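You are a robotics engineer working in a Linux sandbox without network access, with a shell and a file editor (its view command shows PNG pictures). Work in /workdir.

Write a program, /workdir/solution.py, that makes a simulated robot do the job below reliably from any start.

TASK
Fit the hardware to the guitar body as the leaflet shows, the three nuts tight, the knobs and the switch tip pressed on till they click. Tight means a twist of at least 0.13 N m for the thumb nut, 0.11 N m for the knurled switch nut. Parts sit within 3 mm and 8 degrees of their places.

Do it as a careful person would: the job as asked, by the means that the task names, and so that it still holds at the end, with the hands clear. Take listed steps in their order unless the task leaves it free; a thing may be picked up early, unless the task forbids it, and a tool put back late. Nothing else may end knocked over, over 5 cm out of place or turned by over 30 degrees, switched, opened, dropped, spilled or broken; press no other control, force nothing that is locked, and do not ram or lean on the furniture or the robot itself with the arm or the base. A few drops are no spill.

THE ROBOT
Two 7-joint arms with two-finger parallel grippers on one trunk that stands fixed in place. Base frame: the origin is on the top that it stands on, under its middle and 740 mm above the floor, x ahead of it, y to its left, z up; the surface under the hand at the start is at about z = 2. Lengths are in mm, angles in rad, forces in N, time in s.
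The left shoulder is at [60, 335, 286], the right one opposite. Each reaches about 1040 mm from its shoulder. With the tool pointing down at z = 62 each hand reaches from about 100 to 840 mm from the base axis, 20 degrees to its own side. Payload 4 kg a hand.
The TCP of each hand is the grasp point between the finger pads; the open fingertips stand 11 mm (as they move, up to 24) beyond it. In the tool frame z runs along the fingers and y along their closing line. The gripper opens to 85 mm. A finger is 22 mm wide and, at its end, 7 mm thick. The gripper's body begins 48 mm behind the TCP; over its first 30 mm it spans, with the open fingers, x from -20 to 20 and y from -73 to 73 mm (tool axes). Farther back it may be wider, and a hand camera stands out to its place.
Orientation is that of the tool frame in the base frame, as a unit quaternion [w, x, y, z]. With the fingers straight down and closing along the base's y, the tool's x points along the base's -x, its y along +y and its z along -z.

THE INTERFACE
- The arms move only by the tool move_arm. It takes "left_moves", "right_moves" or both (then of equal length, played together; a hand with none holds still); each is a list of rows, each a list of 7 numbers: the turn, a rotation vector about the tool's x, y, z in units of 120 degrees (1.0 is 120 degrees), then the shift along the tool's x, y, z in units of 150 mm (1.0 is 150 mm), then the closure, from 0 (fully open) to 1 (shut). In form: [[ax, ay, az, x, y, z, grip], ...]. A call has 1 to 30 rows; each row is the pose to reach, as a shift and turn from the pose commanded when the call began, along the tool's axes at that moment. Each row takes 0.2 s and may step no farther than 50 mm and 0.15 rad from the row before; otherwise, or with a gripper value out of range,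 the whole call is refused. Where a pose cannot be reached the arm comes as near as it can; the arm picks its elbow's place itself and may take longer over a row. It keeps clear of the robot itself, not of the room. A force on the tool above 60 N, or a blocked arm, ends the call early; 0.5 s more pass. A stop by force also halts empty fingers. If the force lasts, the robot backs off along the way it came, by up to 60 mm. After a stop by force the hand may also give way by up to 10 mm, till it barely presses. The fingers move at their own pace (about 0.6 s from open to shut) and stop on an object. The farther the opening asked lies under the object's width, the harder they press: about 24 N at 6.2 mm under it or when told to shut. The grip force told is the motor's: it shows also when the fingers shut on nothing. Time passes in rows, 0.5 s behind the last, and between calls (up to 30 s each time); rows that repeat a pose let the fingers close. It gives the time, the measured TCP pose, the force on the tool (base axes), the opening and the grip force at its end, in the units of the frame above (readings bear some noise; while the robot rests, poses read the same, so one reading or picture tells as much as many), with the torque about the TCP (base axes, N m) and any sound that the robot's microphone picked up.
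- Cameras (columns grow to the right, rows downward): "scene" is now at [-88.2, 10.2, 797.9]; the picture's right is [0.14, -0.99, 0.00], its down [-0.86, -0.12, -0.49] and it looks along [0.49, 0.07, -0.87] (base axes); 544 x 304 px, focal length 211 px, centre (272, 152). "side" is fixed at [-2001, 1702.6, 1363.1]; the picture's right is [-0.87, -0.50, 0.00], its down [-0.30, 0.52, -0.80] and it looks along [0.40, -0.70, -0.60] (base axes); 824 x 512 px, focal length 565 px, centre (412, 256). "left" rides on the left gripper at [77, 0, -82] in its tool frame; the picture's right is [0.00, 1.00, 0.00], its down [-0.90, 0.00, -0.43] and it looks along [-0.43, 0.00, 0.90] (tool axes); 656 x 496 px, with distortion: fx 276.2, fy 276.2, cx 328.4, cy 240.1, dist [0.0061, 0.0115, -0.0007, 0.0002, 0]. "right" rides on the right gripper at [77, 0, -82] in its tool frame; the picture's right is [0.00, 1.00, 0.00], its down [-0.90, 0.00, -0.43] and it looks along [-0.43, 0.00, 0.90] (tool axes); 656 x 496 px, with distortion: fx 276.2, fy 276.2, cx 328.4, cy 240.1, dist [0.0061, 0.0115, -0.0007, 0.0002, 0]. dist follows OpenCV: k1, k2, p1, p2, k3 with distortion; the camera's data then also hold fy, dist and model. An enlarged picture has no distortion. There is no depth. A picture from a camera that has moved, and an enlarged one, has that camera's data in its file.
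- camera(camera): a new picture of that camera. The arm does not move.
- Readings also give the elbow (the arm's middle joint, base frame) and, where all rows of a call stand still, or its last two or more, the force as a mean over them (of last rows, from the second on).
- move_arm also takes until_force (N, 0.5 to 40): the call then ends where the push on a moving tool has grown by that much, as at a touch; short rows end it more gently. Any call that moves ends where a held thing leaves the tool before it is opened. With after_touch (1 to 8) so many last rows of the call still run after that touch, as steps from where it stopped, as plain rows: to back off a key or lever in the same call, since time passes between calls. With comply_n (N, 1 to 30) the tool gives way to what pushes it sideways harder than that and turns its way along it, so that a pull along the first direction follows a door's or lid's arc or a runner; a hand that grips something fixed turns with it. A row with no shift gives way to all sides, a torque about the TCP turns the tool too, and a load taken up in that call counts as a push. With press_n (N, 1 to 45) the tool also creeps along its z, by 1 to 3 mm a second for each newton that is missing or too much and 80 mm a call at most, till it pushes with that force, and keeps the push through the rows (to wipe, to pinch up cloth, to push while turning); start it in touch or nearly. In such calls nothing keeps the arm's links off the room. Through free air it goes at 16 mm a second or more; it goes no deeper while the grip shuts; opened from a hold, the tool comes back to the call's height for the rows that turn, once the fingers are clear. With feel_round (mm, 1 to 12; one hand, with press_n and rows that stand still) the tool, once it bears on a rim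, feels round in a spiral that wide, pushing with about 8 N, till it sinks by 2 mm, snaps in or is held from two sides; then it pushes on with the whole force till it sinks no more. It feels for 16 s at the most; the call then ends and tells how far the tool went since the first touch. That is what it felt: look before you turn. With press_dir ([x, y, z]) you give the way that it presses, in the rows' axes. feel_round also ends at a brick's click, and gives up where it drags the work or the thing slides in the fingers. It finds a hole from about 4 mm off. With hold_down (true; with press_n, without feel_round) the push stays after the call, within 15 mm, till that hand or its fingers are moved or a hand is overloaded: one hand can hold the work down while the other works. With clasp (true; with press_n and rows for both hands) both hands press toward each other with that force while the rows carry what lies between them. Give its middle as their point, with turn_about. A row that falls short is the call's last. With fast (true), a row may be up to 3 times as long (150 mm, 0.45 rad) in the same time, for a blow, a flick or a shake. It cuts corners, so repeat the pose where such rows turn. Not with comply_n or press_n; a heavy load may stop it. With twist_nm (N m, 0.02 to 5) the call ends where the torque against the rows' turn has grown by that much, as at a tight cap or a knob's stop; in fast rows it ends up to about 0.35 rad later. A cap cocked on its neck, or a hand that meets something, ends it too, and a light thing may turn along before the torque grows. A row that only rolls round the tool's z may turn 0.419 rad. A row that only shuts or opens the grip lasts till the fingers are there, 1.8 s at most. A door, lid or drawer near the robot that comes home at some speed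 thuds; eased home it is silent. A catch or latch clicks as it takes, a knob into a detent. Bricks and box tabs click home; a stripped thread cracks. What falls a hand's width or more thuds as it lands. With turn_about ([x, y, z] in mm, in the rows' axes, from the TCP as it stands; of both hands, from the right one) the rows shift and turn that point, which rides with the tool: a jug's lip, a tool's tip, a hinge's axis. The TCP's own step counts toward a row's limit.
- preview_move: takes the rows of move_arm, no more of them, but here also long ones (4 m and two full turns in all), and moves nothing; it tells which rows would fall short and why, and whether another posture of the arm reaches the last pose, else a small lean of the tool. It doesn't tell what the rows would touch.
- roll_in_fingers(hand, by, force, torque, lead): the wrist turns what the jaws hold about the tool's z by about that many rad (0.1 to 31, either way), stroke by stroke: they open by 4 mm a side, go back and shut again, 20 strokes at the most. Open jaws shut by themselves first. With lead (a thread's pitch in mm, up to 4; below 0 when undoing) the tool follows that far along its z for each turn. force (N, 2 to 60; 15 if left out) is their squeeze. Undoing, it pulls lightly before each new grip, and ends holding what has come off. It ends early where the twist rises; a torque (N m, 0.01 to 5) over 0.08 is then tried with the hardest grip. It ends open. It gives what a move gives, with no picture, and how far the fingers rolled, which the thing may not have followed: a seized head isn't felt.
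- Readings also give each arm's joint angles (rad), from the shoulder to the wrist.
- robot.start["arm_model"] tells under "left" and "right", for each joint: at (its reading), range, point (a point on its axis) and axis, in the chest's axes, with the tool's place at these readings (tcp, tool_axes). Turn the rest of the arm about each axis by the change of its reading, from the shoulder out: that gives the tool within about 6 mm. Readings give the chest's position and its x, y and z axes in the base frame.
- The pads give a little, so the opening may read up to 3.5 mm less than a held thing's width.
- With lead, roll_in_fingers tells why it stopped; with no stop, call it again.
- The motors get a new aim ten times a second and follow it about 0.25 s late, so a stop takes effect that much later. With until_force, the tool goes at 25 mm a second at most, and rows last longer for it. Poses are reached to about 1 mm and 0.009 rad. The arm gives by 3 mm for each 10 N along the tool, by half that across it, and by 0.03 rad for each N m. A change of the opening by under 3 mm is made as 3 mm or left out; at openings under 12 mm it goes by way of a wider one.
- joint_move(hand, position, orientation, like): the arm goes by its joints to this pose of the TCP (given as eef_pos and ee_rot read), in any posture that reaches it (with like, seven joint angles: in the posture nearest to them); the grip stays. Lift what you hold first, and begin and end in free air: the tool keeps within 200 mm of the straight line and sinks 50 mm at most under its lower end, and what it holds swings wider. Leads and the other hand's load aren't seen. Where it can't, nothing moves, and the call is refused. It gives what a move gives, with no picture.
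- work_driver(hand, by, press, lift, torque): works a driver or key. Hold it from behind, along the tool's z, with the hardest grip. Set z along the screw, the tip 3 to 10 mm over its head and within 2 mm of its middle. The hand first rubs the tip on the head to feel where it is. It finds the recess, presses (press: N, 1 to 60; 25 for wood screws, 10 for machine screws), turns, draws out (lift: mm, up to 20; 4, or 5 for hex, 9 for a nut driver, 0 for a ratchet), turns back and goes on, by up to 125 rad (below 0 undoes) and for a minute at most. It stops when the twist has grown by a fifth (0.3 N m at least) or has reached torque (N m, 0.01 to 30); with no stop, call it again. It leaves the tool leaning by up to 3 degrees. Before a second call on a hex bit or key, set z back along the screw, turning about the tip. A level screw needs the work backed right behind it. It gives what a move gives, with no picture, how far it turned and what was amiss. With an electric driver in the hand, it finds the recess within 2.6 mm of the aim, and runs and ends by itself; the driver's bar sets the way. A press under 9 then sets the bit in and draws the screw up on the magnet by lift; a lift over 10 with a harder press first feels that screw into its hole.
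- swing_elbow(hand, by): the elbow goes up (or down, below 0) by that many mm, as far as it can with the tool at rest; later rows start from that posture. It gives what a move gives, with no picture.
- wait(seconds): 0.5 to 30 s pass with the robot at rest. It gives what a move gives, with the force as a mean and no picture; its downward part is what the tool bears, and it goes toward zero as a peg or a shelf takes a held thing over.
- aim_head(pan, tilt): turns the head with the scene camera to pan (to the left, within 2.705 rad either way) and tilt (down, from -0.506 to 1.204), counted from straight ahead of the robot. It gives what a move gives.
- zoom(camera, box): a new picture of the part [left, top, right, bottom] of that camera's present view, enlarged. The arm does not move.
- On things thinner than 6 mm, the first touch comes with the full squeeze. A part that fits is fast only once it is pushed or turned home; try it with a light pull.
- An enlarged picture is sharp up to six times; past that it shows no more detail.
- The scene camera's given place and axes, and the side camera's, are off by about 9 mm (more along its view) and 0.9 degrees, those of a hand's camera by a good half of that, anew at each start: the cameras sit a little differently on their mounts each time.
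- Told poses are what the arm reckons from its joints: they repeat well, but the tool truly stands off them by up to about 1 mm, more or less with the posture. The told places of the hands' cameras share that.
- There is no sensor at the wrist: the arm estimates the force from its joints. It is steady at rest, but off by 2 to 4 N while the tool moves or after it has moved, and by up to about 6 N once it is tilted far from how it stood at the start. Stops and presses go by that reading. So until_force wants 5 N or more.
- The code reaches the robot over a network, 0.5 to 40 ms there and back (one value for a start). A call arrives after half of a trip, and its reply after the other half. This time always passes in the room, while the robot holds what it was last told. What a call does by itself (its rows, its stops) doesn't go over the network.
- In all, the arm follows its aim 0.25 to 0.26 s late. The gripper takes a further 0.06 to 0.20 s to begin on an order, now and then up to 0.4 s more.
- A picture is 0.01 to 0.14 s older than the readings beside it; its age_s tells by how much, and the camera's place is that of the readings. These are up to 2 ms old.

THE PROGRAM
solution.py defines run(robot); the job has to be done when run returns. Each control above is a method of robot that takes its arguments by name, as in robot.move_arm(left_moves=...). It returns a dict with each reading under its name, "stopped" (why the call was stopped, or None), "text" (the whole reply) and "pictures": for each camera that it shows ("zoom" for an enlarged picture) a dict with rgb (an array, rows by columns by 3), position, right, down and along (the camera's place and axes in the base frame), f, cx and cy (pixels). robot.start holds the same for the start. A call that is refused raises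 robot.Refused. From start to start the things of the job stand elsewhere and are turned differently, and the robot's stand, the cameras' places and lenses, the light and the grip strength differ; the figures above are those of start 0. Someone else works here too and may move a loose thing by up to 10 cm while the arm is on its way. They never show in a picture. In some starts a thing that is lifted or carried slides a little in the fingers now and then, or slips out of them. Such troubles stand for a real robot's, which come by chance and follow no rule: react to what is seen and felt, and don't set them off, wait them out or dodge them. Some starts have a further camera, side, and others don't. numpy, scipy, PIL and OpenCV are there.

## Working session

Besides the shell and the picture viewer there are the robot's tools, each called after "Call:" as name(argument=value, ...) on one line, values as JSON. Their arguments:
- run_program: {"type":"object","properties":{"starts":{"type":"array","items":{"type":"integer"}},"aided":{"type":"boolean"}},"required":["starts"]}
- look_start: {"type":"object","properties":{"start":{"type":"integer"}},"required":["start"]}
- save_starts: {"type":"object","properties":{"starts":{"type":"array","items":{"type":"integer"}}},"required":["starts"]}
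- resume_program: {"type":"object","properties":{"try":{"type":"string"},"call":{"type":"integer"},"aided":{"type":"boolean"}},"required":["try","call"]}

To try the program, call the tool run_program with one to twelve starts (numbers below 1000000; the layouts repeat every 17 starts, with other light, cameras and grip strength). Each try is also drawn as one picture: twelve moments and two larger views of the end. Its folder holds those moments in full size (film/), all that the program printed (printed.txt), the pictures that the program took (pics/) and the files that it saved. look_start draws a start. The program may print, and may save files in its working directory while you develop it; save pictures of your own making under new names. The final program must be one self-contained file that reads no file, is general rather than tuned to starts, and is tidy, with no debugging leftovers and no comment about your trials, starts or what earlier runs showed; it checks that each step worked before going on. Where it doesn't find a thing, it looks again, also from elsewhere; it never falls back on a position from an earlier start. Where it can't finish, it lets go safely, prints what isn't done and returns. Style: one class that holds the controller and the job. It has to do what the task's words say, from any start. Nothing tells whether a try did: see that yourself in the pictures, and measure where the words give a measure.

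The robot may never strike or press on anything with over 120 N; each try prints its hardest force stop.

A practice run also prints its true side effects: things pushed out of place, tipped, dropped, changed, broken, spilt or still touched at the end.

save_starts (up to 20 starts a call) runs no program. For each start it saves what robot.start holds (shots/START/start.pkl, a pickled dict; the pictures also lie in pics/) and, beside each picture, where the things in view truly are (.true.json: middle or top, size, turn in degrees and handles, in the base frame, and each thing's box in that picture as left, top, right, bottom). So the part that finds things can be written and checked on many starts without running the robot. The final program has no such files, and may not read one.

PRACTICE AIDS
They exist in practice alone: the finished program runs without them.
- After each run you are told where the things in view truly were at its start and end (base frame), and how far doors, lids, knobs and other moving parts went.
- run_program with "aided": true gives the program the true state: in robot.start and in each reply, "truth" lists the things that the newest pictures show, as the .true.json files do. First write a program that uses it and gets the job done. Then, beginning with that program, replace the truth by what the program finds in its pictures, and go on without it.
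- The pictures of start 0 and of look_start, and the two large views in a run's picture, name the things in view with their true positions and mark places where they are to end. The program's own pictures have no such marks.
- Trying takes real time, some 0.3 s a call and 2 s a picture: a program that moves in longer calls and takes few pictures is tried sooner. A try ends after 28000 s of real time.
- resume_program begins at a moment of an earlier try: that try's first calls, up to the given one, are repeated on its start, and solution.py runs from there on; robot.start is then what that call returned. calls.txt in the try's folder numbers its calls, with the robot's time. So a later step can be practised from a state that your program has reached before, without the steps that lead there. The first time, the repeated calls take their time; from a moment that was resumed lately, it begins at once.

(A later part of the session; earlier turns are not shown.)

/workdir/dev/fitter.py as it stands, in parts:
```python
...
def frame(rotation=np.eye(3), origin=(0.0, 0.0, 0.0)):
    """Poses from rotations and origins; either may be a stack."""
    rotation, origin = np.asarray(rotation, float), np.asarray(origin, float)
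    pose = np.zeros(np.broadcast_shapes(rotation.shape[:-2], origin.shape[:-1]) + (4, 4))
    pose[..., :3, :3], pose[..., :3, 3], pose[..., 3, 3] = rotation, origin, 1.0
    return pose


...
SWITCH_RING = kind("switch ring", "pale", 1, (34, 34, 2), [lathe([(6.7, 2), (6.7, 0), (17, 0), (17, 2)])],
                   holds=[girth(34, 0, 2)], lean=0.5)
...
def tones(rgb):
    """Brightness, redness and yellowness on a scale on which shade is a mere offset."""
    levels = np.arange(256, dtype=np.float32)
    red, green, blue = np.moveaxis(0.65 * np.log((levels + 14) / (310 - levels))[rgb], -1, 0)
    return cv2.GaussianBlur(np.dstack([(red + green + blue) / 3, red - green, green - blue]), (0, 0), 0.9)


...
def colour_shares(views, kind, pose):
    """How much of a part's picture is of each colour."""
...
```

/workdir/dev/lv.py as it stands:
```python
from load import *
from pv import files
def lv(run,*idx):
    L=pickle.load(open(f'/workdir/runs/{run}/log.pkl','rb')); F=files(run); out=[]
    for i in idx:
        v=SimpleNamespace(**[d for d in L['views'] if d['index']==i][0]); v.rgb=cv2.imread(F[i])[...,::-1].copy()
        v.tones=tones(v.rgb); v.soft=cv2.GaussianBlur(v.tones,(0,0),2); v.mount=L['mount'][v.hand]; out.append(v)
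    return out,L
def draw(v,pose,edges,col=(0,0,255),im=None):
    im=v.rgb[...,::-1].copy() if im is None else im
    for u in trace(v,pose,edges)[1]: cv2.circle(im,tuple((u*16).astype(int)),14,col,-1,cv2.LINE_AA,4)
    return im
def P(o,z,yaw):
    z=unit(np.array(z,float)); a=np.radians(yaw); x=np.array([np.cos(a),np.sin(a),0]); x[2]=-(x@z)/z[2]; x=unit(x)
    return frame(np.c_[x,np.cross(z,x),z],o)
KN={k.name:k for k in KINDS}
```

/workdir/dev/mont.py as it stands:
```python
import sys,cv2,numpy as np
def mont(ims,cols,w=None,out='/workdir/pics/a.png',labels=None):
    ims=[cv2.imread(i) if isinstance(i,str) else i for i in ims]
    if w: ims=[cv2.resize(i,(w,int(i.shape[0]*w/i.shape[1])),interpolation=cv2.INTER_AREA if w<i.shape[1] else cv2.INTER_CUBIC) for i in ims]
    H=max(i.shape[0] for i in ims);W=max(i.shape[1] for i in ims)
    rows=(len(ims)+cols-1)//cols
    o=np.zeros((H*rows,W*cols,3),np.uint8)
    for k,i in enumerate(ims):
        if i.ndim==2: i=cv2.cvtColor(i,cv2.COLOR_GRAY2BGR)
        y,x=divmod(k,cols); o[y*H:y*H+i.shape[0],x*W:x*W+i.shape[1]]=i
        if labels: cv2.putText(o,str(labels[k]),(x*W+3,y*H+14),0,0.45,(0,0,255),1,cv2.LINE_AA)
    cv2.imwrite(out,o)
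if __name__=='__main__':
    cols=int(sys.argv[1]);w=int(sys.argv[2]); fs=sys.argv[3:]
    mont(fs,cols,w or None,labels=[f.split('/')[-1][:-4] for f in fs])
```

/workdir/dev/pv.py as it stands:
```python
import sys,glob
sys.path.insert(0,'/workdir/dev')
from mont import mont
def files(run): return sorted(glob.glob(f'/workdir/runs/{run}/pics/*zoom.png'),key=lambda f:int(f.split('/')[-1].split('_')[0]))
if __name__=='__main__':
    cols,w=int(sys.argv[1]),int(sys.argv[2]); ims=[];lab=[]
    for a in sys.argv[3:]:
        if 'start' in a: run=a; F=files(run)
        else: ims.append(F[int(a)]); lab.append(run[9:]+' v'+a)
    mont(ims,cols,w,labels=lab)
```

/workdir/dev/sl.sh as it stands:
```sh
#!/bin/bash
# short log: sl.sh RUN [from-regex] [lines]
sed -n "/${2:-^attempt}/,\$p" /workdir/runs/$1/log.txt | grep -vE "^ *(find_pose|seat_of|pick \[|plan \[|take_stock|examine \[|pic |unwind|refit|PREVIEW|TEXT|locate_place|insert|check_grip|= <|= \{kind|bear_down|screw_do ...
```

View /workdir/pics/b.png

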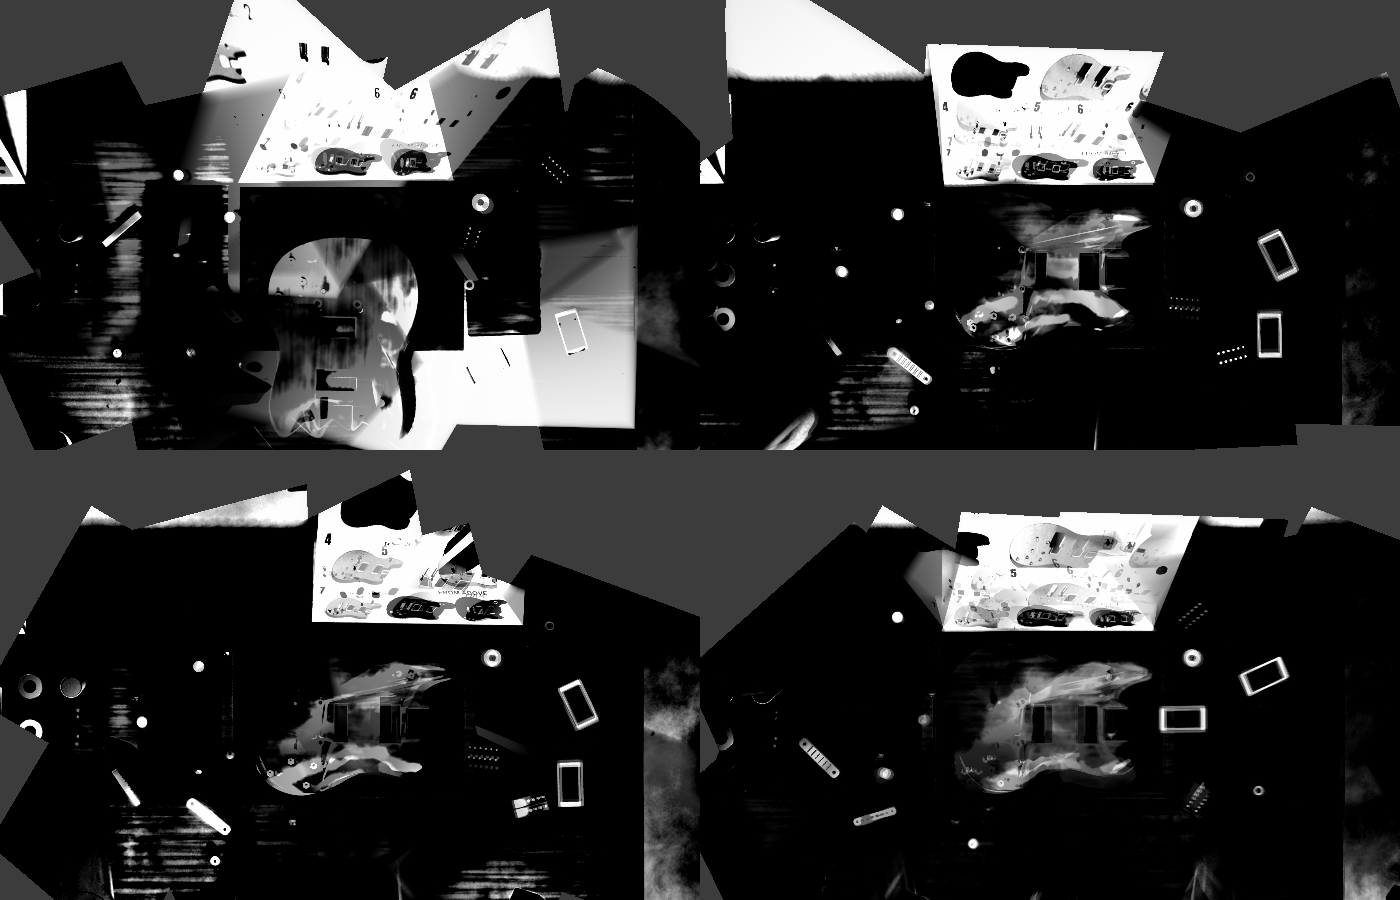

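View /workdir/pics/a.png

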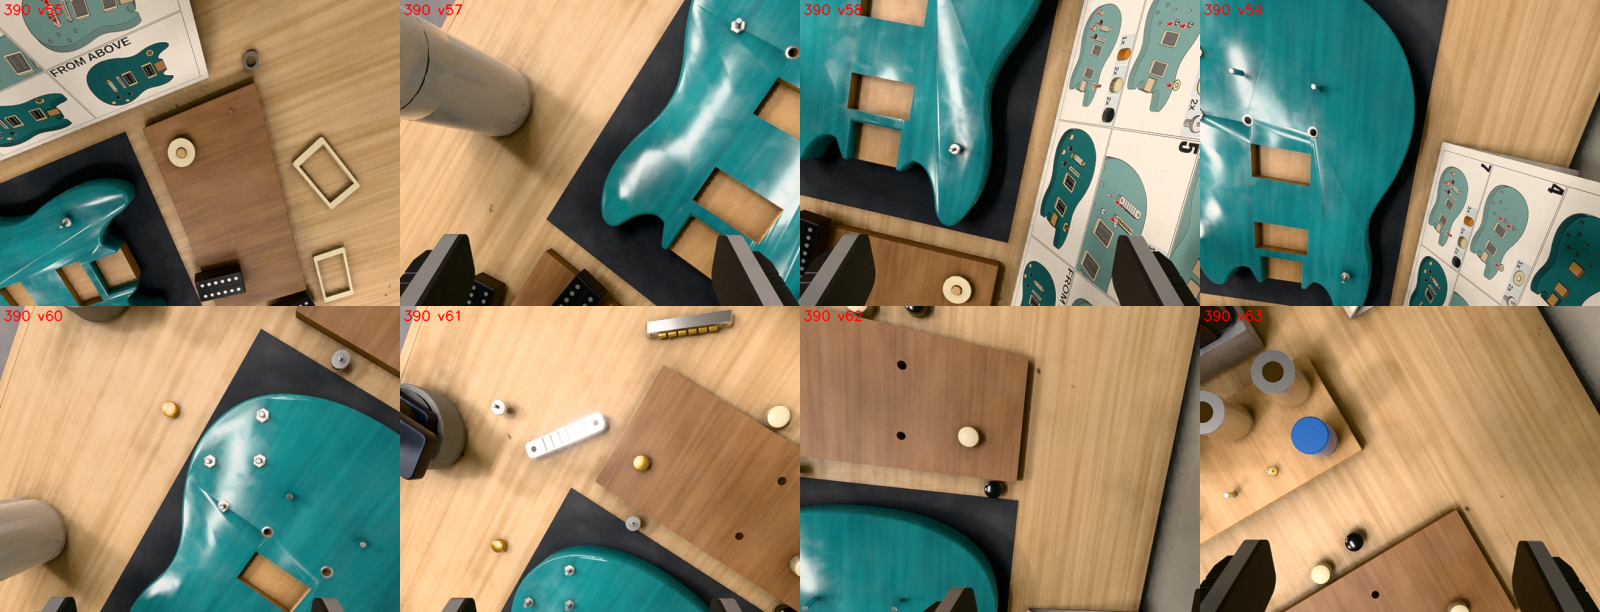

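```bash
cd /workdir/dev; sed -n '/^attempt \[step4\] #375/,/^attempt \[step4\] #492/p' ../runs/023_start374/log.txt | cut -c1-260 | head -60; sed -n 385,398p ../runs/023_start374/calls.txt | cut -c1-300; grep -h -B3 "slipped" ../runs/0{15,16,23}*/log.txt | cut -c1-250 | head -40
```

```text
attempt [step4] #375 t801.3 cpu166
 plan [step4] #375 t801.3 cpu166
  = {part={kind=switch ring pose=<[ 484.13 -277.97   24.87] z[-0.02 -0.    1.  ] yaw-178.83> merit=85.05 share=0.788} hand=right width=34 pose=<[ 483.65 -277.98   47.54] z[ 0.02  0.   -1.  ] yaw1.17> gap=6. direct=True cost=0.51}
 pick [{part={kind=switch ring pose=<[ 484.13 -277.97   24.87] z[-0.02 -0.    1.  ] yaw-178.83> merit=85.05 share=0.788} hand=right width=34 pose=<[ 483.65 -277.98   47.54] z[ 0.02  0.   -1.  ] yaw1.17> gap=6. direct=True cost=0.51}] #375 t801.3 cpu168
  pic v88 right at [ 483. -278.   77.] tilt1 aimerr [-0.24  0.18 -0.14] q[-0.1  0.6 -0.4  1.9  0.3  0.7 -0.4]
  refit [v88] moved [-0.96 -0.03  0.07] rot [-0.03 -0.1  -0.  ] share 0.83
  #380 move_arm right [8.] -> t810.3 [482.1, -278.0, 48.9] F[-0.2, 0.5, 2.3] M[-0.14, 0.04, 0.11] w46.1 STOP=None {}
  #382 move_arm right [14.] -> t813.0 [482.3, -278.2, 62.3] F[-0.1, 0.3, -1.0] M[-0.07, -0.02, -0.34] w34.1 STOP=None {}
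   width 34.1 inhand <[-0.   -0.   22.68] z[-0. -0. -1.] yaw-180.00>
 insert [right step4] #383 t814.5 cpu168
  locate_place [right step4] #383 t814.5 cpu168
   pic v89 right at [ 383. -166.  147.] tilt1 aimerr [-0.44 -0.53  0.  ] q[ 0.1  0.4 -0.5  2.   0.2  0.8 -0.7]
   pic v90 right at [381. -59. 147.] tilt1 aimerr [-0.28  0.39 -0.53] q[ 0.4  0.5 -0.5  1.8  0.3  0.9 -1. ]
   support body_edges.< 54/86=0.62
   = <[364.89  24.96  45.59] z[ 0. -0.  1.] yaw-89.95>
  seat_of [right step4 <[364.89  24.96  45.59] z[ 0. -0.  1.] yaw-89.95>] = [<[ 457.01 -110.96   68.26] z[-0.  0. -1.] yaw30.05> 1.604]
  check_grip [right] #391 t821.5 cpu169
   pic v91 right at [ 457. -111.   98.] tilt0 aimerr [ 0.47 -0.09  0.57] q[ 0.2  0.7 -0.5  1.8  0.4  0.8 -0.4]
   refit [v91] moved [-0.33 -0.05  0.78] rot [-0.55 -0.11  0.  ] share 0.82
   refit [v91] moved [ 0.52 -0.07 -1.14] rot [-0.63  2.46 -0.  ] share 0.82
   refit [v91] moved [ 1.64 -0.02 -2.44] rot [-0.48  5.42 -0.02] share 0.80
   refit [v91] moved [-0.94 -0.08  0.79] rot [-0.62  2.23 -0.01] share 0.81
   refit [v91] moved [-0.48 -0.06  0.95] rot [-0.63 -0.99  0.  ] share 0.83
   infingers moved [ 0.13 -0.06  0.19] rot [-0.55 -0.11  0.  ] share 0.82
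    inhand <[ 0.13 -0.05 22.87] z[ 0.   -0.01 -1.  ] yaw-180.00> TRUE [458.0, -112.0, 77.0] yaw-61.0 T2 z[75.0, 78.0] est [ 457.61 -110.98   75.97]
  seat_of [right step4 <[364.89  24.96  45.59] z[ 0. -0.  1.] yaw-89.95>] = [<[ 456.99 -111.28   68.45] z[-0.    0.01 -1.  ] yaw30.05> 1.696]
  !! it slipped out of the fingers
 !! it slipped out of the fingers
attempt [step4] #396 t827.7 cpu170
 plan [step4] #396 t827.7 cpu170
  pic v92 right at [ 510. -187.  242.] tilt0 aimerr [-0.17  0.41 -0.41] q[-0.1  0.5 -0.7  1.5  0.3  1.2  0.1]
  pic v93 right at [392. -46. 242.] tilt0 aimerr [ 0.55 -0.44 -0.73] q[ 0.2  0.5 -0.7  1.6  0.3  1.2 -0.3]
  take_stock [[v92 v93] 3] #402 t833.0 cpu170
   examine [[432. -38.   0.] switch ring 16.25] #402 t833.0 cpu171
    pic v94 right at [368. -23. 147.] tilt0 aimerr [-0.3  -0.19  0.28] q[ 0.3  0.6 -0.6  1.8  0.4  0.9 -0.5]
    pic v95 right at [ 373. -121.  137.] tilt9 aimerr [ 0.29 -0.12  0.44] q[ 0.1  0.4 -0.6  2.1  0.4  0.6 -0.6]
    find_pose [[v94 v95] switch ring [432.   -38.    54.84] [31.341 38.341 45.341 52.341 59.341 66.341] 16.25] = {kind=switch ring pose=<[430.75 -39.74  45.63] z[ 0.   -0.01  1.  ] yaw59.77> merit=88.914 share=0.777}
     examined nothing for switch ring at [432. -38.   0.]
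   examine [[260. -96.   0.] switch ring 16.25] #408 t838.3 cpu176
    pic v96 right at [189. -42. 140.] tilt0 aimerr [ 0.27  0.91 -0.43] q[ 0.7  0.3 -0.5  2.2  0.3  0.7 -1.4]
    pic v97 right at [ 206. -100.  143.] tilt8 aimerr [-0.17 -0.07  0.03] q[ 0.7  0.3 -0.4  2.2  0.1  0.8 -1.8]
    find_pose [[v96 v97] switch ring [260.   -96.    44.34] [31.341 38.341 45.341 52.341 59.341 66.341 0 17.5 25.5] 16.25] = {kind=switch ring pose=<[ 248.62 -100.58   49.47] z[-0.97  0.06  0.24] yaw-93.40> merit=25.776 share=0.493}
    find_pose [[v96 v97] cream tone knob [260.   -96.    44.34] [31.341 38.341 45.341 52.341 59.341 66.341] 16.25] = {kind=cream tone knob pose=<[ 246.91 -105.76   58.03] z[ 0.98 -0.01 -0.22] yaw89.73> merit=13.037 share=0.404}
    find_pose [[v96 v97] bridge post [260.   -96.    44.34] [31.341 38.341 45.341 52.341 59.341 66.341 0 17.5] 16.25] = {kind=bridge post pose=<[ 270.41 -103.47   69.44] z[-0.95 -0.14  0.29] yaw-81.21> merit=-0.297 share=0.298}
    find_pose [[v96 v97] knurled switch nut [260.   -96.    44.34] [31.341 38.341 45.341 52.341 59.341 66.341] 16.25] = {kind=knurled switch nut pose=<[ 253.96 -104.54   54.88] z[-0.98  0.05  0.22] yaw-93.06> merit=13.83 share=0.474}
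    pic v98 right at [281. -49. 124.] tilt8 aimerr [ 0.28 -0.07 -0.7 ] q[ 0.7  0.5 -0.3  1.9  0.2  0.9 -1.8]
    find_pose [[v96 v97 v98] switch ring [ 247.65 -100.53   49.72] [33.165] 6] = {kind=switch ring pose=<[247.92 -98.94  50.02] z[-0.98  0.06  0.19] yaw-93.73> merit=15.454 share=0.426}
     examined nothing for switch ring at [260. -96.   0.]
   examine [[388. -16.   0.] switch ring 16.25] #417 t871.9 cpu198
    pic v99 right at [339.  58. 150.] tilt0 aimerr [-0.01  0.   -0.27] q[ 0.7  0.6 -0.4  1.6  0.3  1.  -1.5]
    pic v100 right at [302. -41. 151.] tilt0 aimerr [-0.01  0.24 -0.03] q[ 0.6  0.4 -0.4  2.   0.2  0.8 -1.4]
    find_pose [[v99 v100] switch ring [388.   -16.    54.84] [31.341 38.341 45.341 52.341 59.341 66.341] 16.25] = {kind=switch ring pose=<[376.93  -9.82  82.31] z[ 0.01 -0.96 -0.3 ] yaw0.31> merit=16.136 share=0.406}
    find_pose [[v99 v100] cream tone knob [388.   -16.    54.84] [31.341 38.341 45.341 52.341 59.341 66.341] 16.25] = {kind=cream tone knob pose=<[385.92   8.79  78.43] z[-0.   -1.   -0.03] yaw-0.27> merit=10.822 share=0.383}
    find_pose [[v99 v100] bridge post [388.   -16.    54.84] [31.341 38.341 45.341 52.341 59.341 66.341] 16.25] = {kind=bridge post pose=<[376.98  -0.38  59.13] z[ 1.   -0.02  0.06] yaw88.72> merit=2.576 share=0.321}
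    find_pose [[v99 v100] knurled switch nut [388.   -16.    54.84] [31.341 38.341 45.341 52.341 59.341 66.341] 16.25] = {kind=knurled switch nut pose=<[371.91   1.    69.62] z[-0.01 -0.88 -0.47] yaw-0.69> merit=7.774 share=0.364}
    pic v101 right at [319.  89. 144.] tilt19 aimerr [-0.07 -0.26  0.18] q[ 1.   0.8 -0.3  1.3  0.4  1.4 -1.7]
    find_pose [[v99 v100 v101] switch ring [376.93 -10.78  82.02] [65.669] 6] = {kind=switch ring pose=<[372.32 -10.06  82.89] z[ 0.   -0.96 -0.3 ] yaw0.21> merit=3.587 share=0.322}
     examined nothing for switch ring at [388. -16.   0.]
  pic v102 right at [ 218. -526.  320.] tilt26 aimerr [ 0.24 -0.27 -2.35] q[-1.3  0.3 -0.6  1.7  0.1  1.7  1.8]
  pic v103 right at [ 450. -529.  329.] tilt0 aimerr [-0.31  0.63  0.22] q[-0.9  0.4 -0.6  1.4  0.2  1.4  1. ]
385 817.3 s move_arm
386 817.3 s zoom
387 817.4 s preview_move
388 819.3 s move_arm
389 819.3 s zoom
390 819.4 s preview_move
391 821.5 s move_arm
392 821.5 s zoom
393 822.3 s preview_move
394 823.8 s move_arm
395 825.5 s move_arm
396 827.7 s move_arm
397 827.9 s preview_move
398 830.0 s move_arm
 insert [right step3] #397 t759.8 cpu87
  locate_place [right step3] #397 t759.8 cpu87
   #399 move_arm right [] -> t761.4 [241.3, 25.3, 136.8] F[-0.3, 2.4, 2.0] M[-0.37, -0.11, -0.03] w6.0 STOP=stopped in row 6 (right hand): the held thing left the tool; the commanded pose is now the meas {}
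   !! it slipped out of the fingers
  !! it slipped out of the fingers
 !! it slipped out of the fingers
--
   infingers moved [ 0.13 -0.06  0.19] rot [-0.55 -0.11  0.  ] share 0.82
    inhand <[ 0.13 -0.05 22.87] z[ 0.   -0.01 -1.  ] yaw-180.00> TRUE [458.0, -112.0, 77.0] yaw-61.0 T2 z[75.0, 78.0] est [ 457.61 -110.98   75.97]
  seat_of [right step4 <[364.89  24.96  45.59] z[ 0. -0.  1.] yaw-89.95>] = [<[ 456.99 -111.28   68.45] z[-0.    0.01 -1.  ] yaw30.05> 1.696]
  !! it slipped out of the fingers
 !! it slipped out of the fingers
```

```bash
cd /workdir/dev; export OMP_NUM_THREADS=1 OPENBLAS_NUM_THREADS=1; python3 pv.py 3 500 023_start374 91 92 93 94 95 96; cat > t7.py <<'E'
from sv import *
def ref(view):
    light, red, yellow = np.moveaxis(view.tones, -1, 0)
    levels = cv2.GaussianBlur(view.rgb + np.float32(5), (0, 0), 0.9)
    warmth = np.log(levels[..., 0] / levels[..., 1])
    wooden = (red > 0.08) & (yellow > 0.12) & (yellow < 2.6 * red) & (light > -0.8)
    m=wooden.mean()
    if m<0.003: return m,
    wooden &= yellow > np.percentile(yellow[wooden], 85) - 0.15
    return round(m,2),np.median(view.tones[wooden], 0), round(np.percentile(warmth[wooden], 35),3)
run='023_start374'
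V,L=lv(run,*range(8,20),92,93,94,95,96,97)
for v in V: print(v.index,v.hand,*ref(v))
for v in V[14:16]: print(colour_shares([v],SWITCH_RING,frame(origin=[430.75,-39.74,45.63])))
E
python3 t7.py
```

```text
8 right 0.67 [0.43 0.51 0.41] 0.225
9 right 0.66 [0.2  0.46 0.39] 0.248
10 right 0.71 [0.05 0.44 0.35] 0.252
11 left 0.81 [0.06 0.24 0.29] 0.153
12 left 0.55 [0.18 0.26 0.29] 0.153
13 left 0.17 [-0.12  0.25  0.32] 0.186
14 left 0.27 [-0.26  0.26  0.29] 0.181
15 right 0.57 [0.57 0.43 0.38] 0.152
16 right 0.75 [0.24 0.49 0.4 ] 0.248
17 left 0.76 [0.05 0.28 0.33] 0.176
18 left 0.78 [-0.01  0.27  0.33] 0.181
19 left 0.83 [0.14 0.29 0.34] 0.172
92 right 0.35 [0.22 0.5  0.38] 0.23
93 right 0.38 [-0.    0.46  0.39] 0.253
94 right 0.12 [0.41 0.27 0.33] 0.125
95 right 0.13 [0.61 0.29 0.3 ] 0.111
96 right 0.01 [0.44 0.47 0.34] 0.199
97 right 0.07 [0.7  0.29 0.38] 0.093
{'dark': np.float32(0.004504811), 'pale': np.float32(0.015538952), 'gold': np.float32(0.0)}
{'dark': np.float32(0.0010809678), 'pale': np.float32(0.012377777), 'gold': np.float32(0.0)}
```

View /workdir/pics/a.png

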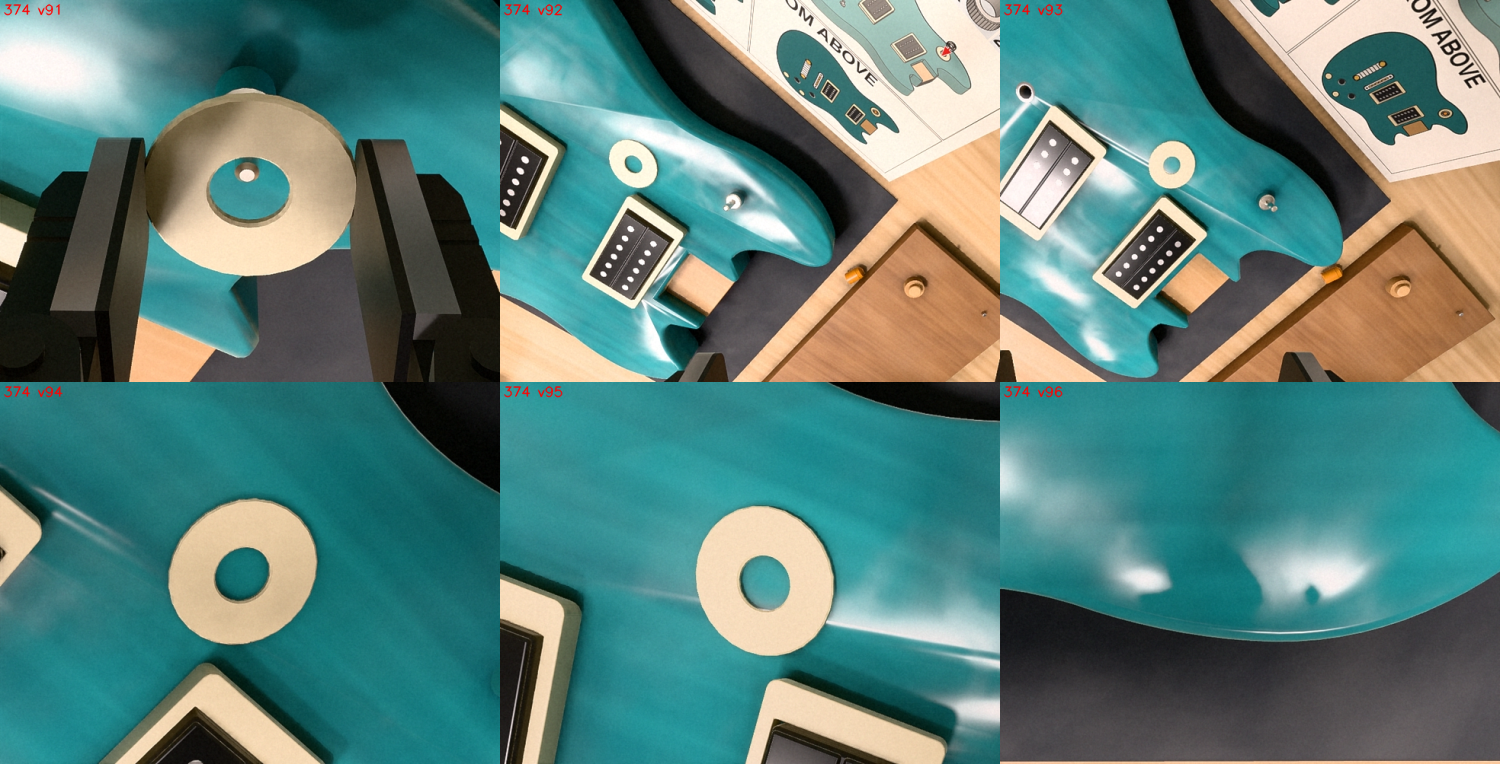

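```bash
cd /workdir/dev; for r in 379 388 382 378; do echo "== $r"; grep -E "^attempt|^ !!|FLY|inspected|drag \[|set_down|track_body|feel|examined nothing|END|went since" ../runs/023_start$r/log.txt | sed -E "s/^attempt \[step([0-9]+)\] #[0-9]+ t([0-9]+).*/S\1@\2/; s/ *inspected ([0-9.]+) \[([^]]*)\] TRUE \[([^]]*)\] yaw\S+ (T[0-9]+).*home \[([^]]*)\] fast=(.).*/ok \1 [\2] \4 \6/; s/ *examined nothing for (\S+ ?\S*).* at (.*)/x(\1)/; s/ *(drag|set_down|track_body).*/\1/; s/.*went since the first touch': '?([^']*)'?.*/went \1/; s/FLY failed (\w+) (<[^]]*\]).*/FLY \1 \2/; s/ +/ /g" | cut -c1-150 | tr '\n' ';' | sed 's/;S/\nS/g'; echo; done
```

```text
== 379
S0@566;ok 0.83 [-0.22 -0.47 0.67] T0 T
S1@622;went [0.4, -1.1, 0.1]}; TEXT the right tool went since the first touch: [0.4, -1.1, 0.1];ok 0.81 [-0.07 -0.22 0.54] T0 T
S2@693;ok 0.76 [-0. -0.44 -0.92] T0 T
S3@731;ok 0.77 [0.35 0.45 0.07] T0 T
S4@772;ok 0.77 [-0.02 0.71 -0.35] T0 T
S5@807;ok 0.63 [ 0.54 -0.04 1.11] T0 T
S6@873;ok 0.64 [0.31 0.2 0.58] T0 T
S7@918;set_down
S7@967;ok 0.85 [-0.41 -0.17 0.06] T0 T
S8@1028;set_down
S8@1082;ok 0.81 [-0.27 -0.07 0.12] T0 T
S9@1143;went [-1.2, -1.1, -1.3]}; TEXT the right tool went since the first touch: [-1.2, -1.1, -1.3] | stopped in row 6 (right hand): it sank and bears again, or is held from two side;ok 0.62 [ 0.13 -0.12 0.35] T0 T
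S10@1365;set_down
S10@1418;went [0.0, -0.6, -0.8]}; TEXT the right tool went since the first touch: [0.0, -0.6, -0.8] | stopped in row 6 (right hand): it sank and bears again, or is held from two sides;ok 0.64 [ 0.43 -0.29 -0.01] T0 T
S11@1665;set_down
S11@1711;went [0.0, 0.4, -0.6]}; TEXT the left tool went since the first touch: [0.0, 0.4, -0.6] | stopped in row 6 (left hand): it sank and bears again, or is held from two sides; t;ok 0.61 [0.64 0.11 0.4 ] T0 T
S12@1939;drag
S12@1973;set_down
S12@2010; inspected 0.75 [ 0.15 -0.27 -0.14] home [435.65 -62.05 67.19] fast=True
S13@2064;ok 0.61 [-0.27 0.06 -0.57] T0 T
S14@2149;went [-0.2, 1.0, -0.1]}; TEXT the left tool went since the first touch: [-0.2, 1.0, -0.1] | stopped in row 6 (left hand): it sank and bears again, or is held from two sides; ;ok 0.60 [-0.79 0.23 -1.36] T0 T
S15@2241;went [0.1, 0.3, -9.1]}; TEXT the left tool went since the first touch: [0.1, 0.3, -9.1] | stopped in row 6 (left hand): it sank and bears again, or is held from two sides; t;ok 0.64 [-0.09 0.07 0.22] T0 T
S16@2322;ok 0.64 [-0.67 0.38 -0.51] T0 T;END done 17 t 2415.5 cpu 292.192495638 calls 951 pics 186;
== 388
x(bridge);x(bridge);x(bridge);x(bridge)
S0@702;ok 0.83 [ 0.01 0.31 -0.02] T0 T
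S1@748;ok 0.80 [-0.61 -0.42 -0.27] T0 T
S2@802;ok 0.82 [-0.33 0.66 -0.08] T0 T
S3@841;set_down
S3@872;ok 0.72 [-0.13 0.39 0.12] T0 T
S4@909;ok 0.80 [-0.32 -0.07 -0.53] T0 T
S5@947;ok 0.60 [-0.02 0.33 0.69] T0 T
S6@1011;ok 0.67 [0.23 0.09 0.45] T0 T
S7@1058;set_down
S7@1107;ok 0.82 [-0.64 -0.09 -0.45] T0 T
S8@1153;drag; !! there is no room for the fingers
S8@1153;x(bridge);x(bridge);x(bridge);ok 0.67 [0.58 0.38 0.05] T0 T
S9@1386;went [-1.4, -1.1, -0.8]}; TEXT the right tool went since the first touch: [-1.4, -1.1, -0.8]; inspected 0.51 [1.13 0.54 0.19] home [ 99.14 -682.96 51.02] fast=True
S10@1607;went [0.1, 0.1, -0.2]}; TEXT the right tool went since the first touch: [0.1, 0.1, -0.2] | stopped in row 6 (right hand): it sank and bears again, or is held from two sides;;ok 0.63 [0.22 0.1 0.87] T0 T
S11@1838;set_down
S11@1890;went [0.6, 2.3, -0.3]}; TEXT the right tool went since the first touch: [0.6, 2.3, -0.3] | stopped in row 6 (right hand): it sank and bears again, or is held from two sides;;track_body;ok 0.63 [ 0.21 -0.05 0.15] T0 T
S12@2178;set_down
S12@2223;went [-1.6, 1.1, -7.8]}; TEXT the right tool went since the first touch: [-1.6, 1.1, -7.8] | stopped in row 6 (right hand): it sank and bears again, or is held from two sides; inspected 0.62 [ 0.04 0.1 -0.15] home [ 99.82 -684.72 67.11] fast=True
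S13@2282;ok 0.60 [ 0.15 0.04 -0.44] T0 T
S14@2346;went [-0.4, -0.4, 0.2]}; TEXT the right tool went since the first touch: [-0.4, -0.4, 0.2] | stopped in row 6 (right hand): it sank and bears again, or is held from two sides;ok 0.60 [ 0. 0.21 -0.37] T0 T
S15@2407;went [-1.2, 0.2, -9.8]}; TEXT the right tool went since the first touch: [-1.2, 0.2, -9.8] | stopped in row 6 (right hand): it sank and bears again, or is held from two sides;ok 0.62 [ 0.03 0.79 -0.58] T0 T
S16@2467;went [-0.3, 0.3, -9.4]}; TEXT the right tool went since the first touch: [-0.3, 0.3, -9.4] | stopped in row 6 (right hand): it sank and bears again, or is held from two sides;ok 0.59 [-0.07 0.1 0.19] T0 T;END done 17 t 2527.4 cpu 459.686182252 calls 1018 pics 224;
== 382
x(bridge post);x(bridge post)
S0@616;ok 0.84 [-0.18 -0.35 0.03] T0 T
S1@671;went [-0.3, 0.3, -8.8]}; TEXT the right tool went since the first touch: [-0.3, 0.3, -8.8] | stopped in row 6 (right hand): it sank and bears again, or is held from two sides;ok 0.86 [0.45 0.4 0.61] T0 T
S2@715;ok 0.76 [ 0.11 -0.12 0.58] T0 T
S3@756;ok 0.80 [-0.7 -1.27 -0.33] T0 T
S4@812;ok 0.71 [-0.3 -0.4 -0.69] T0 T
S5@861;ok 0.63 [-0.14 0.09 -0.31] T0 T
S6@907;ok 0.66 [ 0.32 0.11 -0.13] T0 T
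S7@949;set_down
S7@999;ok 0.87 [ 0.38 -0.09 -0.48] T0 T
S8@1062;ok 0.77 [-0.15 -0.1 -0.19] T0 T
S9@1126;went [-0.2, -0.4, -0.4]}; TEXT the right tool went since the first touch: [-0.2, -0.4, -0.4] | stopped in row 6 (right hand): it sank and bears again, or is held from two side;ok 0.60 [0.33 0.4 0.78] T0 T
S10@1356;went [-0.2, 0.2, -0.5]}; TEXT the right tool went since the first touch: [-0.2, 0.2, -0.5] | stopped in row 6 (right hand): it sank and bears again, or is held from two sides;ok 0.65 [-0.15 0.32 0.8 ] T0 T
S11@1573;set_down
S11@1609;went [-0.2, 0.0, -0.4]}; TEXT the left tool went since the first touch: [-0.2, 0.0, -0.4] | stopped in row 6 (left hand): it sank and bears again, or is held from two sides; ;ok 0.64 [-0.06 0.33 0.47] T0 T
S12@1862;set_down
S12@1904;ok 0.72 [-0.14 -0.14 0.15] T0 T
S13@1979;went [0.0, 0.7, -8.9]}; TEXT the left tool went since the first touch: [0.0, 0.7, -8.9] | stopped in row 6 (left hand): it sank and bears again, or is held from two sides; t;ok 0.57 [ 0.22 -0.11 -0.36] T0 T
S14@2049;ok 0.52 [-0.03 -0.12 -0.74] T0 T
S15@2103;ok 0.63 [ 0.13 -0.41 -0.87] T0 T
S16@2163;ok 0.64 [-0.03 -0.08 0.06] T0 T;END done 17 t 2251.2 cpu 305.046131376 calls 881 pics 181;
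== 378
S0@561;ok 0.82 [-0.01 0.25 0.28] T0 T
S1@608;ok 0.76 [-0.29 0.21 0.29] T0 T
S2@645;ok 0.79 [ 0.09 -0.01 -0.57] T0 T
S3@698;ok 0.75 [0.74 0.26 0.71] T0 T
S4@763;ok 0.76 [-0.45 0.24 -0.84] T0 T
S5@809;ok 0.65 [-0.06 0.25 0. ] T0 T
S6@865;went [-0.4, 0.1, -10.3]}; TEXT the left tool went since the first touch: [-0.4, 0.1, -10.3] | stopped in row 6 (left hand): it sank and bears again, or is held from two sides;;ok 0.63 [-0.14 0.32 0.96] T0 T
S7@918;ok 0.83 [0.2 0.7 0.31] T0 T
S8@959;ok 0.83 [-0.37 -0.12 -1.28] T0 T
S9@1022;went [0.1, 0.2, -1.2]}; TEXT the right tool went since the first touch: [0.1, 0.2, -1.2];ok 0.60 [ 0.18 -0.43 0.6 ] T0 T
S10@1246;went [-0.2, -0.1, -0.2]}; TEXT the left tool went since the first touch: [-0.2, -0.1, -0.2] | stopped in row 6 (left hand): it sank and bears again, or is held from two sides;;ok 0.63 [-0.53 -0.76 -0.16] T0 T
S11@1484;set_down
S11@1522;went [-0.3, -0.2, -0.3]}; TEXT the left tool went since the first touch: [-0.3, -0.2, -0.3] | stopped in row 6 (left hand): it sank and bears again, or is held from two sides;;ok 0.63 [ 0.24 -0.7 0.03] T0 T
S12@1752;drag
S12@1799;set_down
S12@1839;went [0.9, 1.9, -8.0]}; TEXT the left tool went since the first touch: [0.9, 1.9, -8.0] | stopped in row 6 (left hand): it sank and bears again, or is held from two sides; t; inspected 0.75 [ 0.25 -0.08 -0.58] home [440.69 -69.96 68.74] fast=True
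S13@1919;went [0.4, -0.6, -9.0]}; TEXT the right tool went since the first touch: [0.4, -0.6, -9.0] | stopped in row 6 (right hand): it sank and bears again, or is held from two sides;ok 0.59 [-0.29 0.14 -0.15] T0 T
S14@1990;went [-0.3, -0.3, 0.3]}; TEXT the left tool went since the first touch: [-0.3, -0.3, 0.3] | stopped in row 6 (left hand): it sank and bears again, or is held from two sides; ;ok 0.60 [-0.34 -0.26 -0.47] T0 T
S15@2081;ok 0.63 [ 0.01 -0.22 -1.26] T0 T
S16@2147;ok 0.63 [ 0.04 0.07 -0.49] T0 T;END done 17 t 2231.7 cpu 274.488658412 calls 879 pics 175;
```

```bash
cd /workdir/dev; ./sl.sh 023_start388 "^attempt \[step8\]" 30 330; grep -n "examined.*bridge" ../runs/023_start388/log.txt | cut -c1-200; ./sl.sh 023_start388 "^attempt \[step11\] #[0-9]* t189" 30 300
```

```text
attempt [step8] #565 t1153.1 cpu304
 drag [{kind=bridge pose=<[ 530.25 -615.92 -1.61] z[ 1. 0.01 -0.07] yaw-143.89> share=0.603}] #565 t1153.1 cpu305
 !! there is no room for the fingers
 !! there is no room for the fingers
attempt [step8] #565 t1153.1 cpu306
 examined nothing for bridge at [ 680. -358. 0.]
 examined nothing for bridge at [ 272. -648. 0.]
 examined nothing for bridge at [ 576. -328. 0.]
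 examined TRUE [291.0,-346.0,21.0] yaw-56.0 T27 z[2.0,41.0] est [ 291.87 -346.86 21.13] bridge 0.57 z[-0.03 -0.41 0.91]
 = {part={kind=bridge pose=<[ 292.1 -343.75 14.31] z[-0.03 -0.41 0.91] yaw-56.13> share=0.568} hand=right width=14 pose=<[ 294.42 -353. 39.27] z[-0.12 0.33 -0.94] yaw-147.79> gap=6. direct=True cost=4.162}
 width 13.9 inhand <[-0.96 0. 26.7 ] z[ 0.17 0. -0.98] yaw-90.00>
 support body_edges.< 444/802=0.55
 infingers moved [-0.05 -0.01 -0.04] rot [-0.24 -0.36 -0.01] share 0.65
 inhand <[-1.05 0.02 26.65] z[ 0.18 -0. -0.98] yaw-90.01> TRUE [283.0,-595.0,91.0] yaw-2.0 T1 z[84.0,99.0] est [ 283. -595.53 90.53]
 inspected 0.67 [0.58 0.38 0.05] TRUE [281.0,-596.0,61.0] yaw-1.0 T0 z[54.0,69.0] home [ 282.02 -596.33 60.71] fast=True
attempt [step9] #670 t1386.2 cpu375
 = {part={kind=knurled switch nut pose=<[ 325.83 -835.78 17.21] z[ 0.01 -0. 1. ] yaw-27.10> share=0.758} hand=right width=18.6 pose=<[ 326.02 -835.88 43.8 ] z[-0.01 0. -1. ] yaw-57.10> gap=6. direct=True cost=1.411}
 width 17.5 inhand <[-0. -0. 26.59] z[ 0. -0. -1.] yaw-30.00>
 support body_edges.< 80/116=0.69
 infingers moved [-0.04 0.03 -0.1 ] rot [0.16 0.9 0. ] share 0.68
 inhand <[ 0.02 0.02 26.49] z[-0.02 0. -1. ] yaw-30.00> est [ 98.65 -682.89 78.05]
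 #690 move_arm right [8.] -> t1411.7 [98.9,-682.6,81.0] F[2.1,-1.9,0.1] w17.5 STOP=FORCE {}
 #691 move_arm right [10. [-0. -0. 1.] 3] -> t1428.8 [97.4,-683.9,80.0] F[2.1,0.2,9.9] w17.5 STOP=None {went: [-1.4,-1.1,-0.8]}
 #693 roll_in_fingers right [right 25. 15. 0.17 1.] -> t1491.6 [96.8,-683.7,78.4] F[1.5,-0.2,1.4] w26.9 STOP=None {'fingers rolled': 16.581,'strokes': 6}
 #694 roll_in_fingers right [right 25. 15. 0.17 1.] -> t1561.4 [97.4,-683.1,77.3] F[0.3,0.0,1.4] w27.6 STOP=None {'fingers rolled': 15.708,'strokes': 6}
 #695 roll_in_fingers right [right 25. 15. 0.17 1.] -> t1599.9 [97.4,-683.2,76.5] F[1.5,0.5,-0.4] w26.9 STOP=the twist at the wrist rose to the torque asked for {'fingers rolled': 5.358,'strokes': 4}
 inspected 0.51 [1.13 0.54 0.19] home [ 99.14 -682.96 51.02] fast=True
attempt [step10] #703 t1607.0 cpu379
 = {part={kind=thumb nut pose=<[ 393.08 -245.83 17.28] z[-0.01 -0.01 1. ] yaw-139.70> share=0.694} hand=right width=17.8 pose=<[ 392.9 -245.99 43.49] z[ 0.01 0.01 -1. ] yaw10.30> gap=6. direct=True cost=0.716}
 width 18.0 inhand <[-0. 0. 26.21] z[ 0. -0. -1.] yaw150.00>
105:    examined nothing for bridge at [  80. -728.    0.]
114:    examined nothing for bridge at [ 266. -824.    0.]
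123:    examined nothing for bridge at [ 528. -414.    0.]
132:    examined nothing for bridge at [  704. -1106.     0.]
150:    examined TRUE [291.0, -346.0, 21.0] yaw-56.0 T27 z[2.0, 41.0] est [ 537.73 -615.87   -2.12] bridge 0.60 z[ 1.    0.01 -0.07]
195:    examined TRUE [194.0, -276.0, 16.0] yaw116.0 T0 z[0.0, 32.0] est [ 194.22 -275.8    15.44] bridge post 0.65 z[0.01 0.   1.  ]
206:    examined TRUE [191.0, -131.0, 16.0] yaw-78.0 T0 z[0.0, 32.0] est [ 191.11 -130.9    15.2 ] bridge post 0.54 z[0. 0. 1.]
601:     examined nothing for bridge at [ 680. -358.    0.]
608:     examined nothing for bridge at [ 272. -648.    0.]
615:     examined nothing for bridge at [ 576. -328.    0.]
637:     examined TRUE [291.0, -346.0, 21.0] yaw-56.0 T27 z[2.0, 41.0] est [ 291.87 -346.86   21.13] bridge 0.57 z[-0.03 -0.41  0.91]
attempt [step11] #766 t1890.1 cpu391
 = {part={kind=thumb nut pose=<[ 371.99 -392.39 1.65] z[-0. 0. 1.] yaw178.43> share=0.696} hand=right width=17.8 pose=<[ 371.97 -392.39 27.86] z[ 0. -0. -1.] yaw-16.57> gap=6. direct=True cost=1.24}
 width 17.5 inhand <[-0. 0. 26.21] z[ 0. -0. -1.] yaw165.00>
 support body_edges.< 85/110=0.77
 infingers moved [-0.4 0.04 -0.32] rot [-0.31 0.39 0. ] share 0.56
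 inhand <[-0.36 0.07 25.9 ] z[-0.01 -0.01 -1. ] yaw165.00> TRUE [324.0,-636.0,93.0] yaw143.0 T1 z[87.0,100.0] est [ 323.79 -636.74 92.75]
 #791 move_arm right [8.] -> t1941.7 [325.3,-637.8,92.2] F[2.9,-0.5,2.6] w17.5 STOP=FORCE {}
 #792 move_arm right [10. [0.005 0.002 1.] 3] -> t1954.8 [325.9,-635.4,92.0] F[1.6,-1.3,1.5] w17.5 STOP=it sank and bears again,or is held from two sides {went: [0.6,2.3,-0.3]}
 #793 roll_in_fingers right [right 25. 15. 0.19 1.] -> t2016.5 [325.8,-635.7,90.5] F[2.7,1.7,1.3] w27.1 STOP=None {'fingers rolled': 16.406,'strokes': 6}
 #794 roll_in_fingers right [right 25. 15. 0.19 1.] -> t2086.0 [326.0,-635.0,89.7] F[2.5,0.0,1.9] w25.9 STOP=None {'fingers rolled': 15.708,'strokes': 6}
 #795 roll_in_fingers right [right 25. 15. 0.19 1.] -> t2133.4 [325.8,-635.1,89.4] F[3.0,-1.1,1.8] w26.9 STOP=the twist at the wrist rose to the torque asked for {'fingers rolled': 5.62,'strokes': 5}
 examined TRUE [326.0,-635.0,66.0] yaw126.0 T0 z[60.0,72.0] est [ 325.99 -635.33 65.27] thumb nut 0.63 z[-0.01 -0. 1. ]
 track_body [right] #809 t2145.2 cpu409
 measure_body [<[ 236. -592. 45.] z[0. 0. 1.] yaw180.00> [v185] [right]] #812 t2161.6 cpu415
 support body_edges.< 1477/2727=0.54
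 body <[ 236.54 -593.78 45.12] z[-0. -0. 1.] yaw179.63> boards [<[ 382.24 -897.38 -0. ] z[0. 0. 1.] yaw2.07> <[ 375.47 -265.49 -0. ] z[-0. -0. 1.] yaw0.03>] leaflet <[ 538. -588. 0.] z[0. 0. 1.] yaw1.00>
 inspected 0.63 [ 0.21 -0.05 0.15] TRUE [326.0,-635.0,66.0] yaw126.0 T0 z[60.0,72.0] home [ 326.28 -635.36 65.12] fast=True
attempt [step12] #824 t2178.2 cpu419
 = {part={kind=switch tip pose=<[ 340.06 -860.08 22.57] z[-0.02 -1. 0.02] yaw-91.33> share=0.806} hand=right width=17 pose=<[ 339.87 -868.05 44.51] z[-0. -0.02 -1. ] yaw-1.33> gap=6. direct=False cost=14.951}
 width 16.8 inhand <[-0. -8.5 21.73] z[ 0. 1. -0.] yaw-83.43>
 examined est [ 100.11 -895.49 4.85] switch tip 0.71 z[-0. 1. 0.06]
attempt [step12] #847 t2223.9 cpu425
 = {part={kind=switch tip pose=<[ 100.14 -903.98 4.36] z[-0. 1. 0.06] yaw90.21> share=0.712} hand=right width=11.4 pose=<[ 100.08 -886.67 26.58] z[ 0. -0.6 -0.8] yaw-89.79> gap=6. direct=True cost=5.085}
 width 11.5 inhand <[ 0.6 0. 28.16] z[-0.77 -0. -0.64] yaw180.00>
 support body_edges.< 113/188=0.60
 infingers moved [0.21 0.19 0.31] rot [ 0.05 0.13 -0.02] share 0.84
 inhand <[ 0.82 0.19 28.45] z[-0.77 0. -0.64] yaw-179.96> est [ 99.89 -684.95 99.77]
 #867 move_arm right [8.] -> t2254.5 [114.9,-699.8,90.9] F[3.1,-1.3,2.2] w11.5 STOP=FORCE {}
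 #868 move_arm right [10. [0.773 -0.001 0.634] 3] -> t2260.4 [113.3,-698.6,83.4] F[2.8,-1.3,2.0] w11.5 STOP=it sank and bears again,or is held from two sides {went: [-1.6,1.1,-7.8]}
 touching [[ 99.82 -684.72 75.61]] = [right <[ 99.82 -684.72 100.13] z[ 0. 0. -1.] yaw-60.00>]
```

```bash
cd /workdir/dev; cat > t7.py <<'E'
import re,glob,numpy as np
from collections import defaultdict
T=defaultdict(list)
for f in sorted(glob.glob('/workdir/runs/01[456]_*/log.txt')+glob.glob('/workdir/runs/02[3-9]_*/log.txt')):
    s=open(f).read(); run=f.split('/')[3]
    for m in re.finditer(r'examined (?:TRUE \[(.*?)\] yaw\S+ T(\d+) z\[.*?\])? est \[(.*?)\] (.*?) (0\.\d+) z\[(.*?)\]',s):
        e=np.array(m[3].split(),float); sh=float(m[5]); z=np.array(m[6].split(),float); tl=np.degrees(np.arccos(np.clip(z[2],-1,1)))
        if m[1] is None: 
            if sh<0.58: print('untold',run,m[4],e,sh,round(tl))
            continue
        t=np.array(m[1].split(','),float); d=np.linalg.norm(t-e)
        if d>4 or abs(tl-int(m[2]))>15: print('OFF',run,m[4],'true',t,m[2],'est',e,round(tl),sh)
        else: T[m[4]].append(sh)
    for k in ('no longer where','did not close','met something','come free','not lie in','cannot be fitted','not sit on','not home','cannot get','no spot','no hand can'):
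        n=len(re.findall(r'^ !! .*'+k,s,re.M))
        if n: print('   ',run,k,n)
for k,v in T.items(): print(k,len(v),np.percentile(v,[0,5,25,50]).round(2))
E
python3 t7.py
```

```text
    014_start1 no longer where 1
    014_start1 met something 1
    014_start1 not sit on 1
    014_start1 cannot get 3
    014_start2 cannot get 5
    014_start3 not sit on 2
    014_start3 cannot get 4
    014_start4 cannot get 3
    014_start5 not sit on 1
    014_start6 cannot get 2
    014_start8 met something 1
    014_start8 cannot get 6
OFF 015_start340 humbucker true [ 208. -295.   26.] 20 est [ 360.35 -245.14   33.74] 180 0.46
    015_start345 met something 1
OFF 015_start354 humbucker true [ 382. -914.   31.] 0 est [ 494.62 -839.21    4.2 ] 180 0.46
    016_start357 no longer where 1
    016_start357 cannot be fitted 1
    016_start358 did not close 1
    016_start358 cannot be fitted 1
    016_start358 cannot get 15
    016_start360 cannot be fitted 1
    016_start362 no longer where 1
OFF 016_start365 tailpiece true [391. 338.  25.] 0 est [396.21 346.71  24.39] 0 0.6
    016_start365 no longer where 1
    016_start365 come free 2
    016_start365 cannot be fitted 1
    016_start365 not sit on 2
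    016_start369 no longer where 1
OFF 023_start374 switch ring true [431. -41.  47.] 180 est [430.38 -38.54  46.31] 0 0.78
OFF 023_start374 switch ring true [437. -38.  47.] 180 est [436.6  -36.27  46.68] 0 0.69
OFF 023_start374 switch ring true [439. -31.  47.] 180 est [439.4  -28.7   46.54] 0 0.75
OFF 023_start374 switch ring true [444. -27.  47.] 180 est [444.35 -25.29  45.94] 0 0.69
OFF 023_start374 switch ring true [449. -13.  47.] 180 est [448.95 -11.52  46.49] 0 0.74
OFF 023_start374 switch ring true [451. -12.  47.] 180 est [450.68 -10.44  46.56] 0 0.67
OFF 023_start374 switch ring true [451.  -8.  47.] 180 est [451.02  -6.    46.13] 0 0.67
OFF 023_start374 switch ring true [447. -15.  47.] 180 est [447.35 -12.93  46.06] 0 0.65
OFF 023_start374 switch ring true [443. -23.  47.] 180 est [443.46 -21.92  46.15] 0 0.66
OFF 023_start374 switch ring true [447. -17.  47.] 180 est [447.2  -15.07  46.58] 0 0.75
OFF 023_start374 switch ring true [444. -23.  47.] 180 est [444.43 -21.68  46.66] 0 0.68
OFF 023_start374 switch ring true [448. -18.  47.] 180 est [448.22 -16.27  46.41] 0 0.72
OFF 023_start374 switch ring true [446. -26.  47.] 180 est [445.79 -24.02  46.8 ] 0 0.74
OFF 023_start374 switch ring true [446. -20.  47.] 180 est [446.44 -18.66  46.61] 0 0.72
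OFF 023_start374 switch ring true [446. -22.  47.] 180 est [446.56 -20.5   46.65] 0 0.67
OFF 023_start374 switch ring true [446. -33.  47.] 180 est [446.08 -31.21  46.52] 0 0.74
OFF 023_start388 bridge true [ 291. -346.   21.] 27 est [ 537.73 -615.87   -2.12] 94 0.6
    023_start390 met something 1
humbucker 48 [0.72 0.73 0.79 0.85]
pickup ring 56 [0.61 0.71 0.8  0.84]
tailpiece 60 [0.46 0.58 0.68 0.71]
bridge 25 [0.53 0.53 0.57 0.69]
switch ring 23 [0.79 0.81 0.84 0.87]
cream tone knob 52 [0.54 0.55 0.57 0.6 ]
black volume knob 54 [0.56 0.56 0.6  0.62]
bridge post 50 [0.51 0.54 0.61 0.65]
knurled switch nut 27 [0.48 0.54 0.74 0.75]
switch tip 27 [0.63 0.67 0.72 0.76]
thumb nut 69 [0.57 0.6  0.64 0.67]
```

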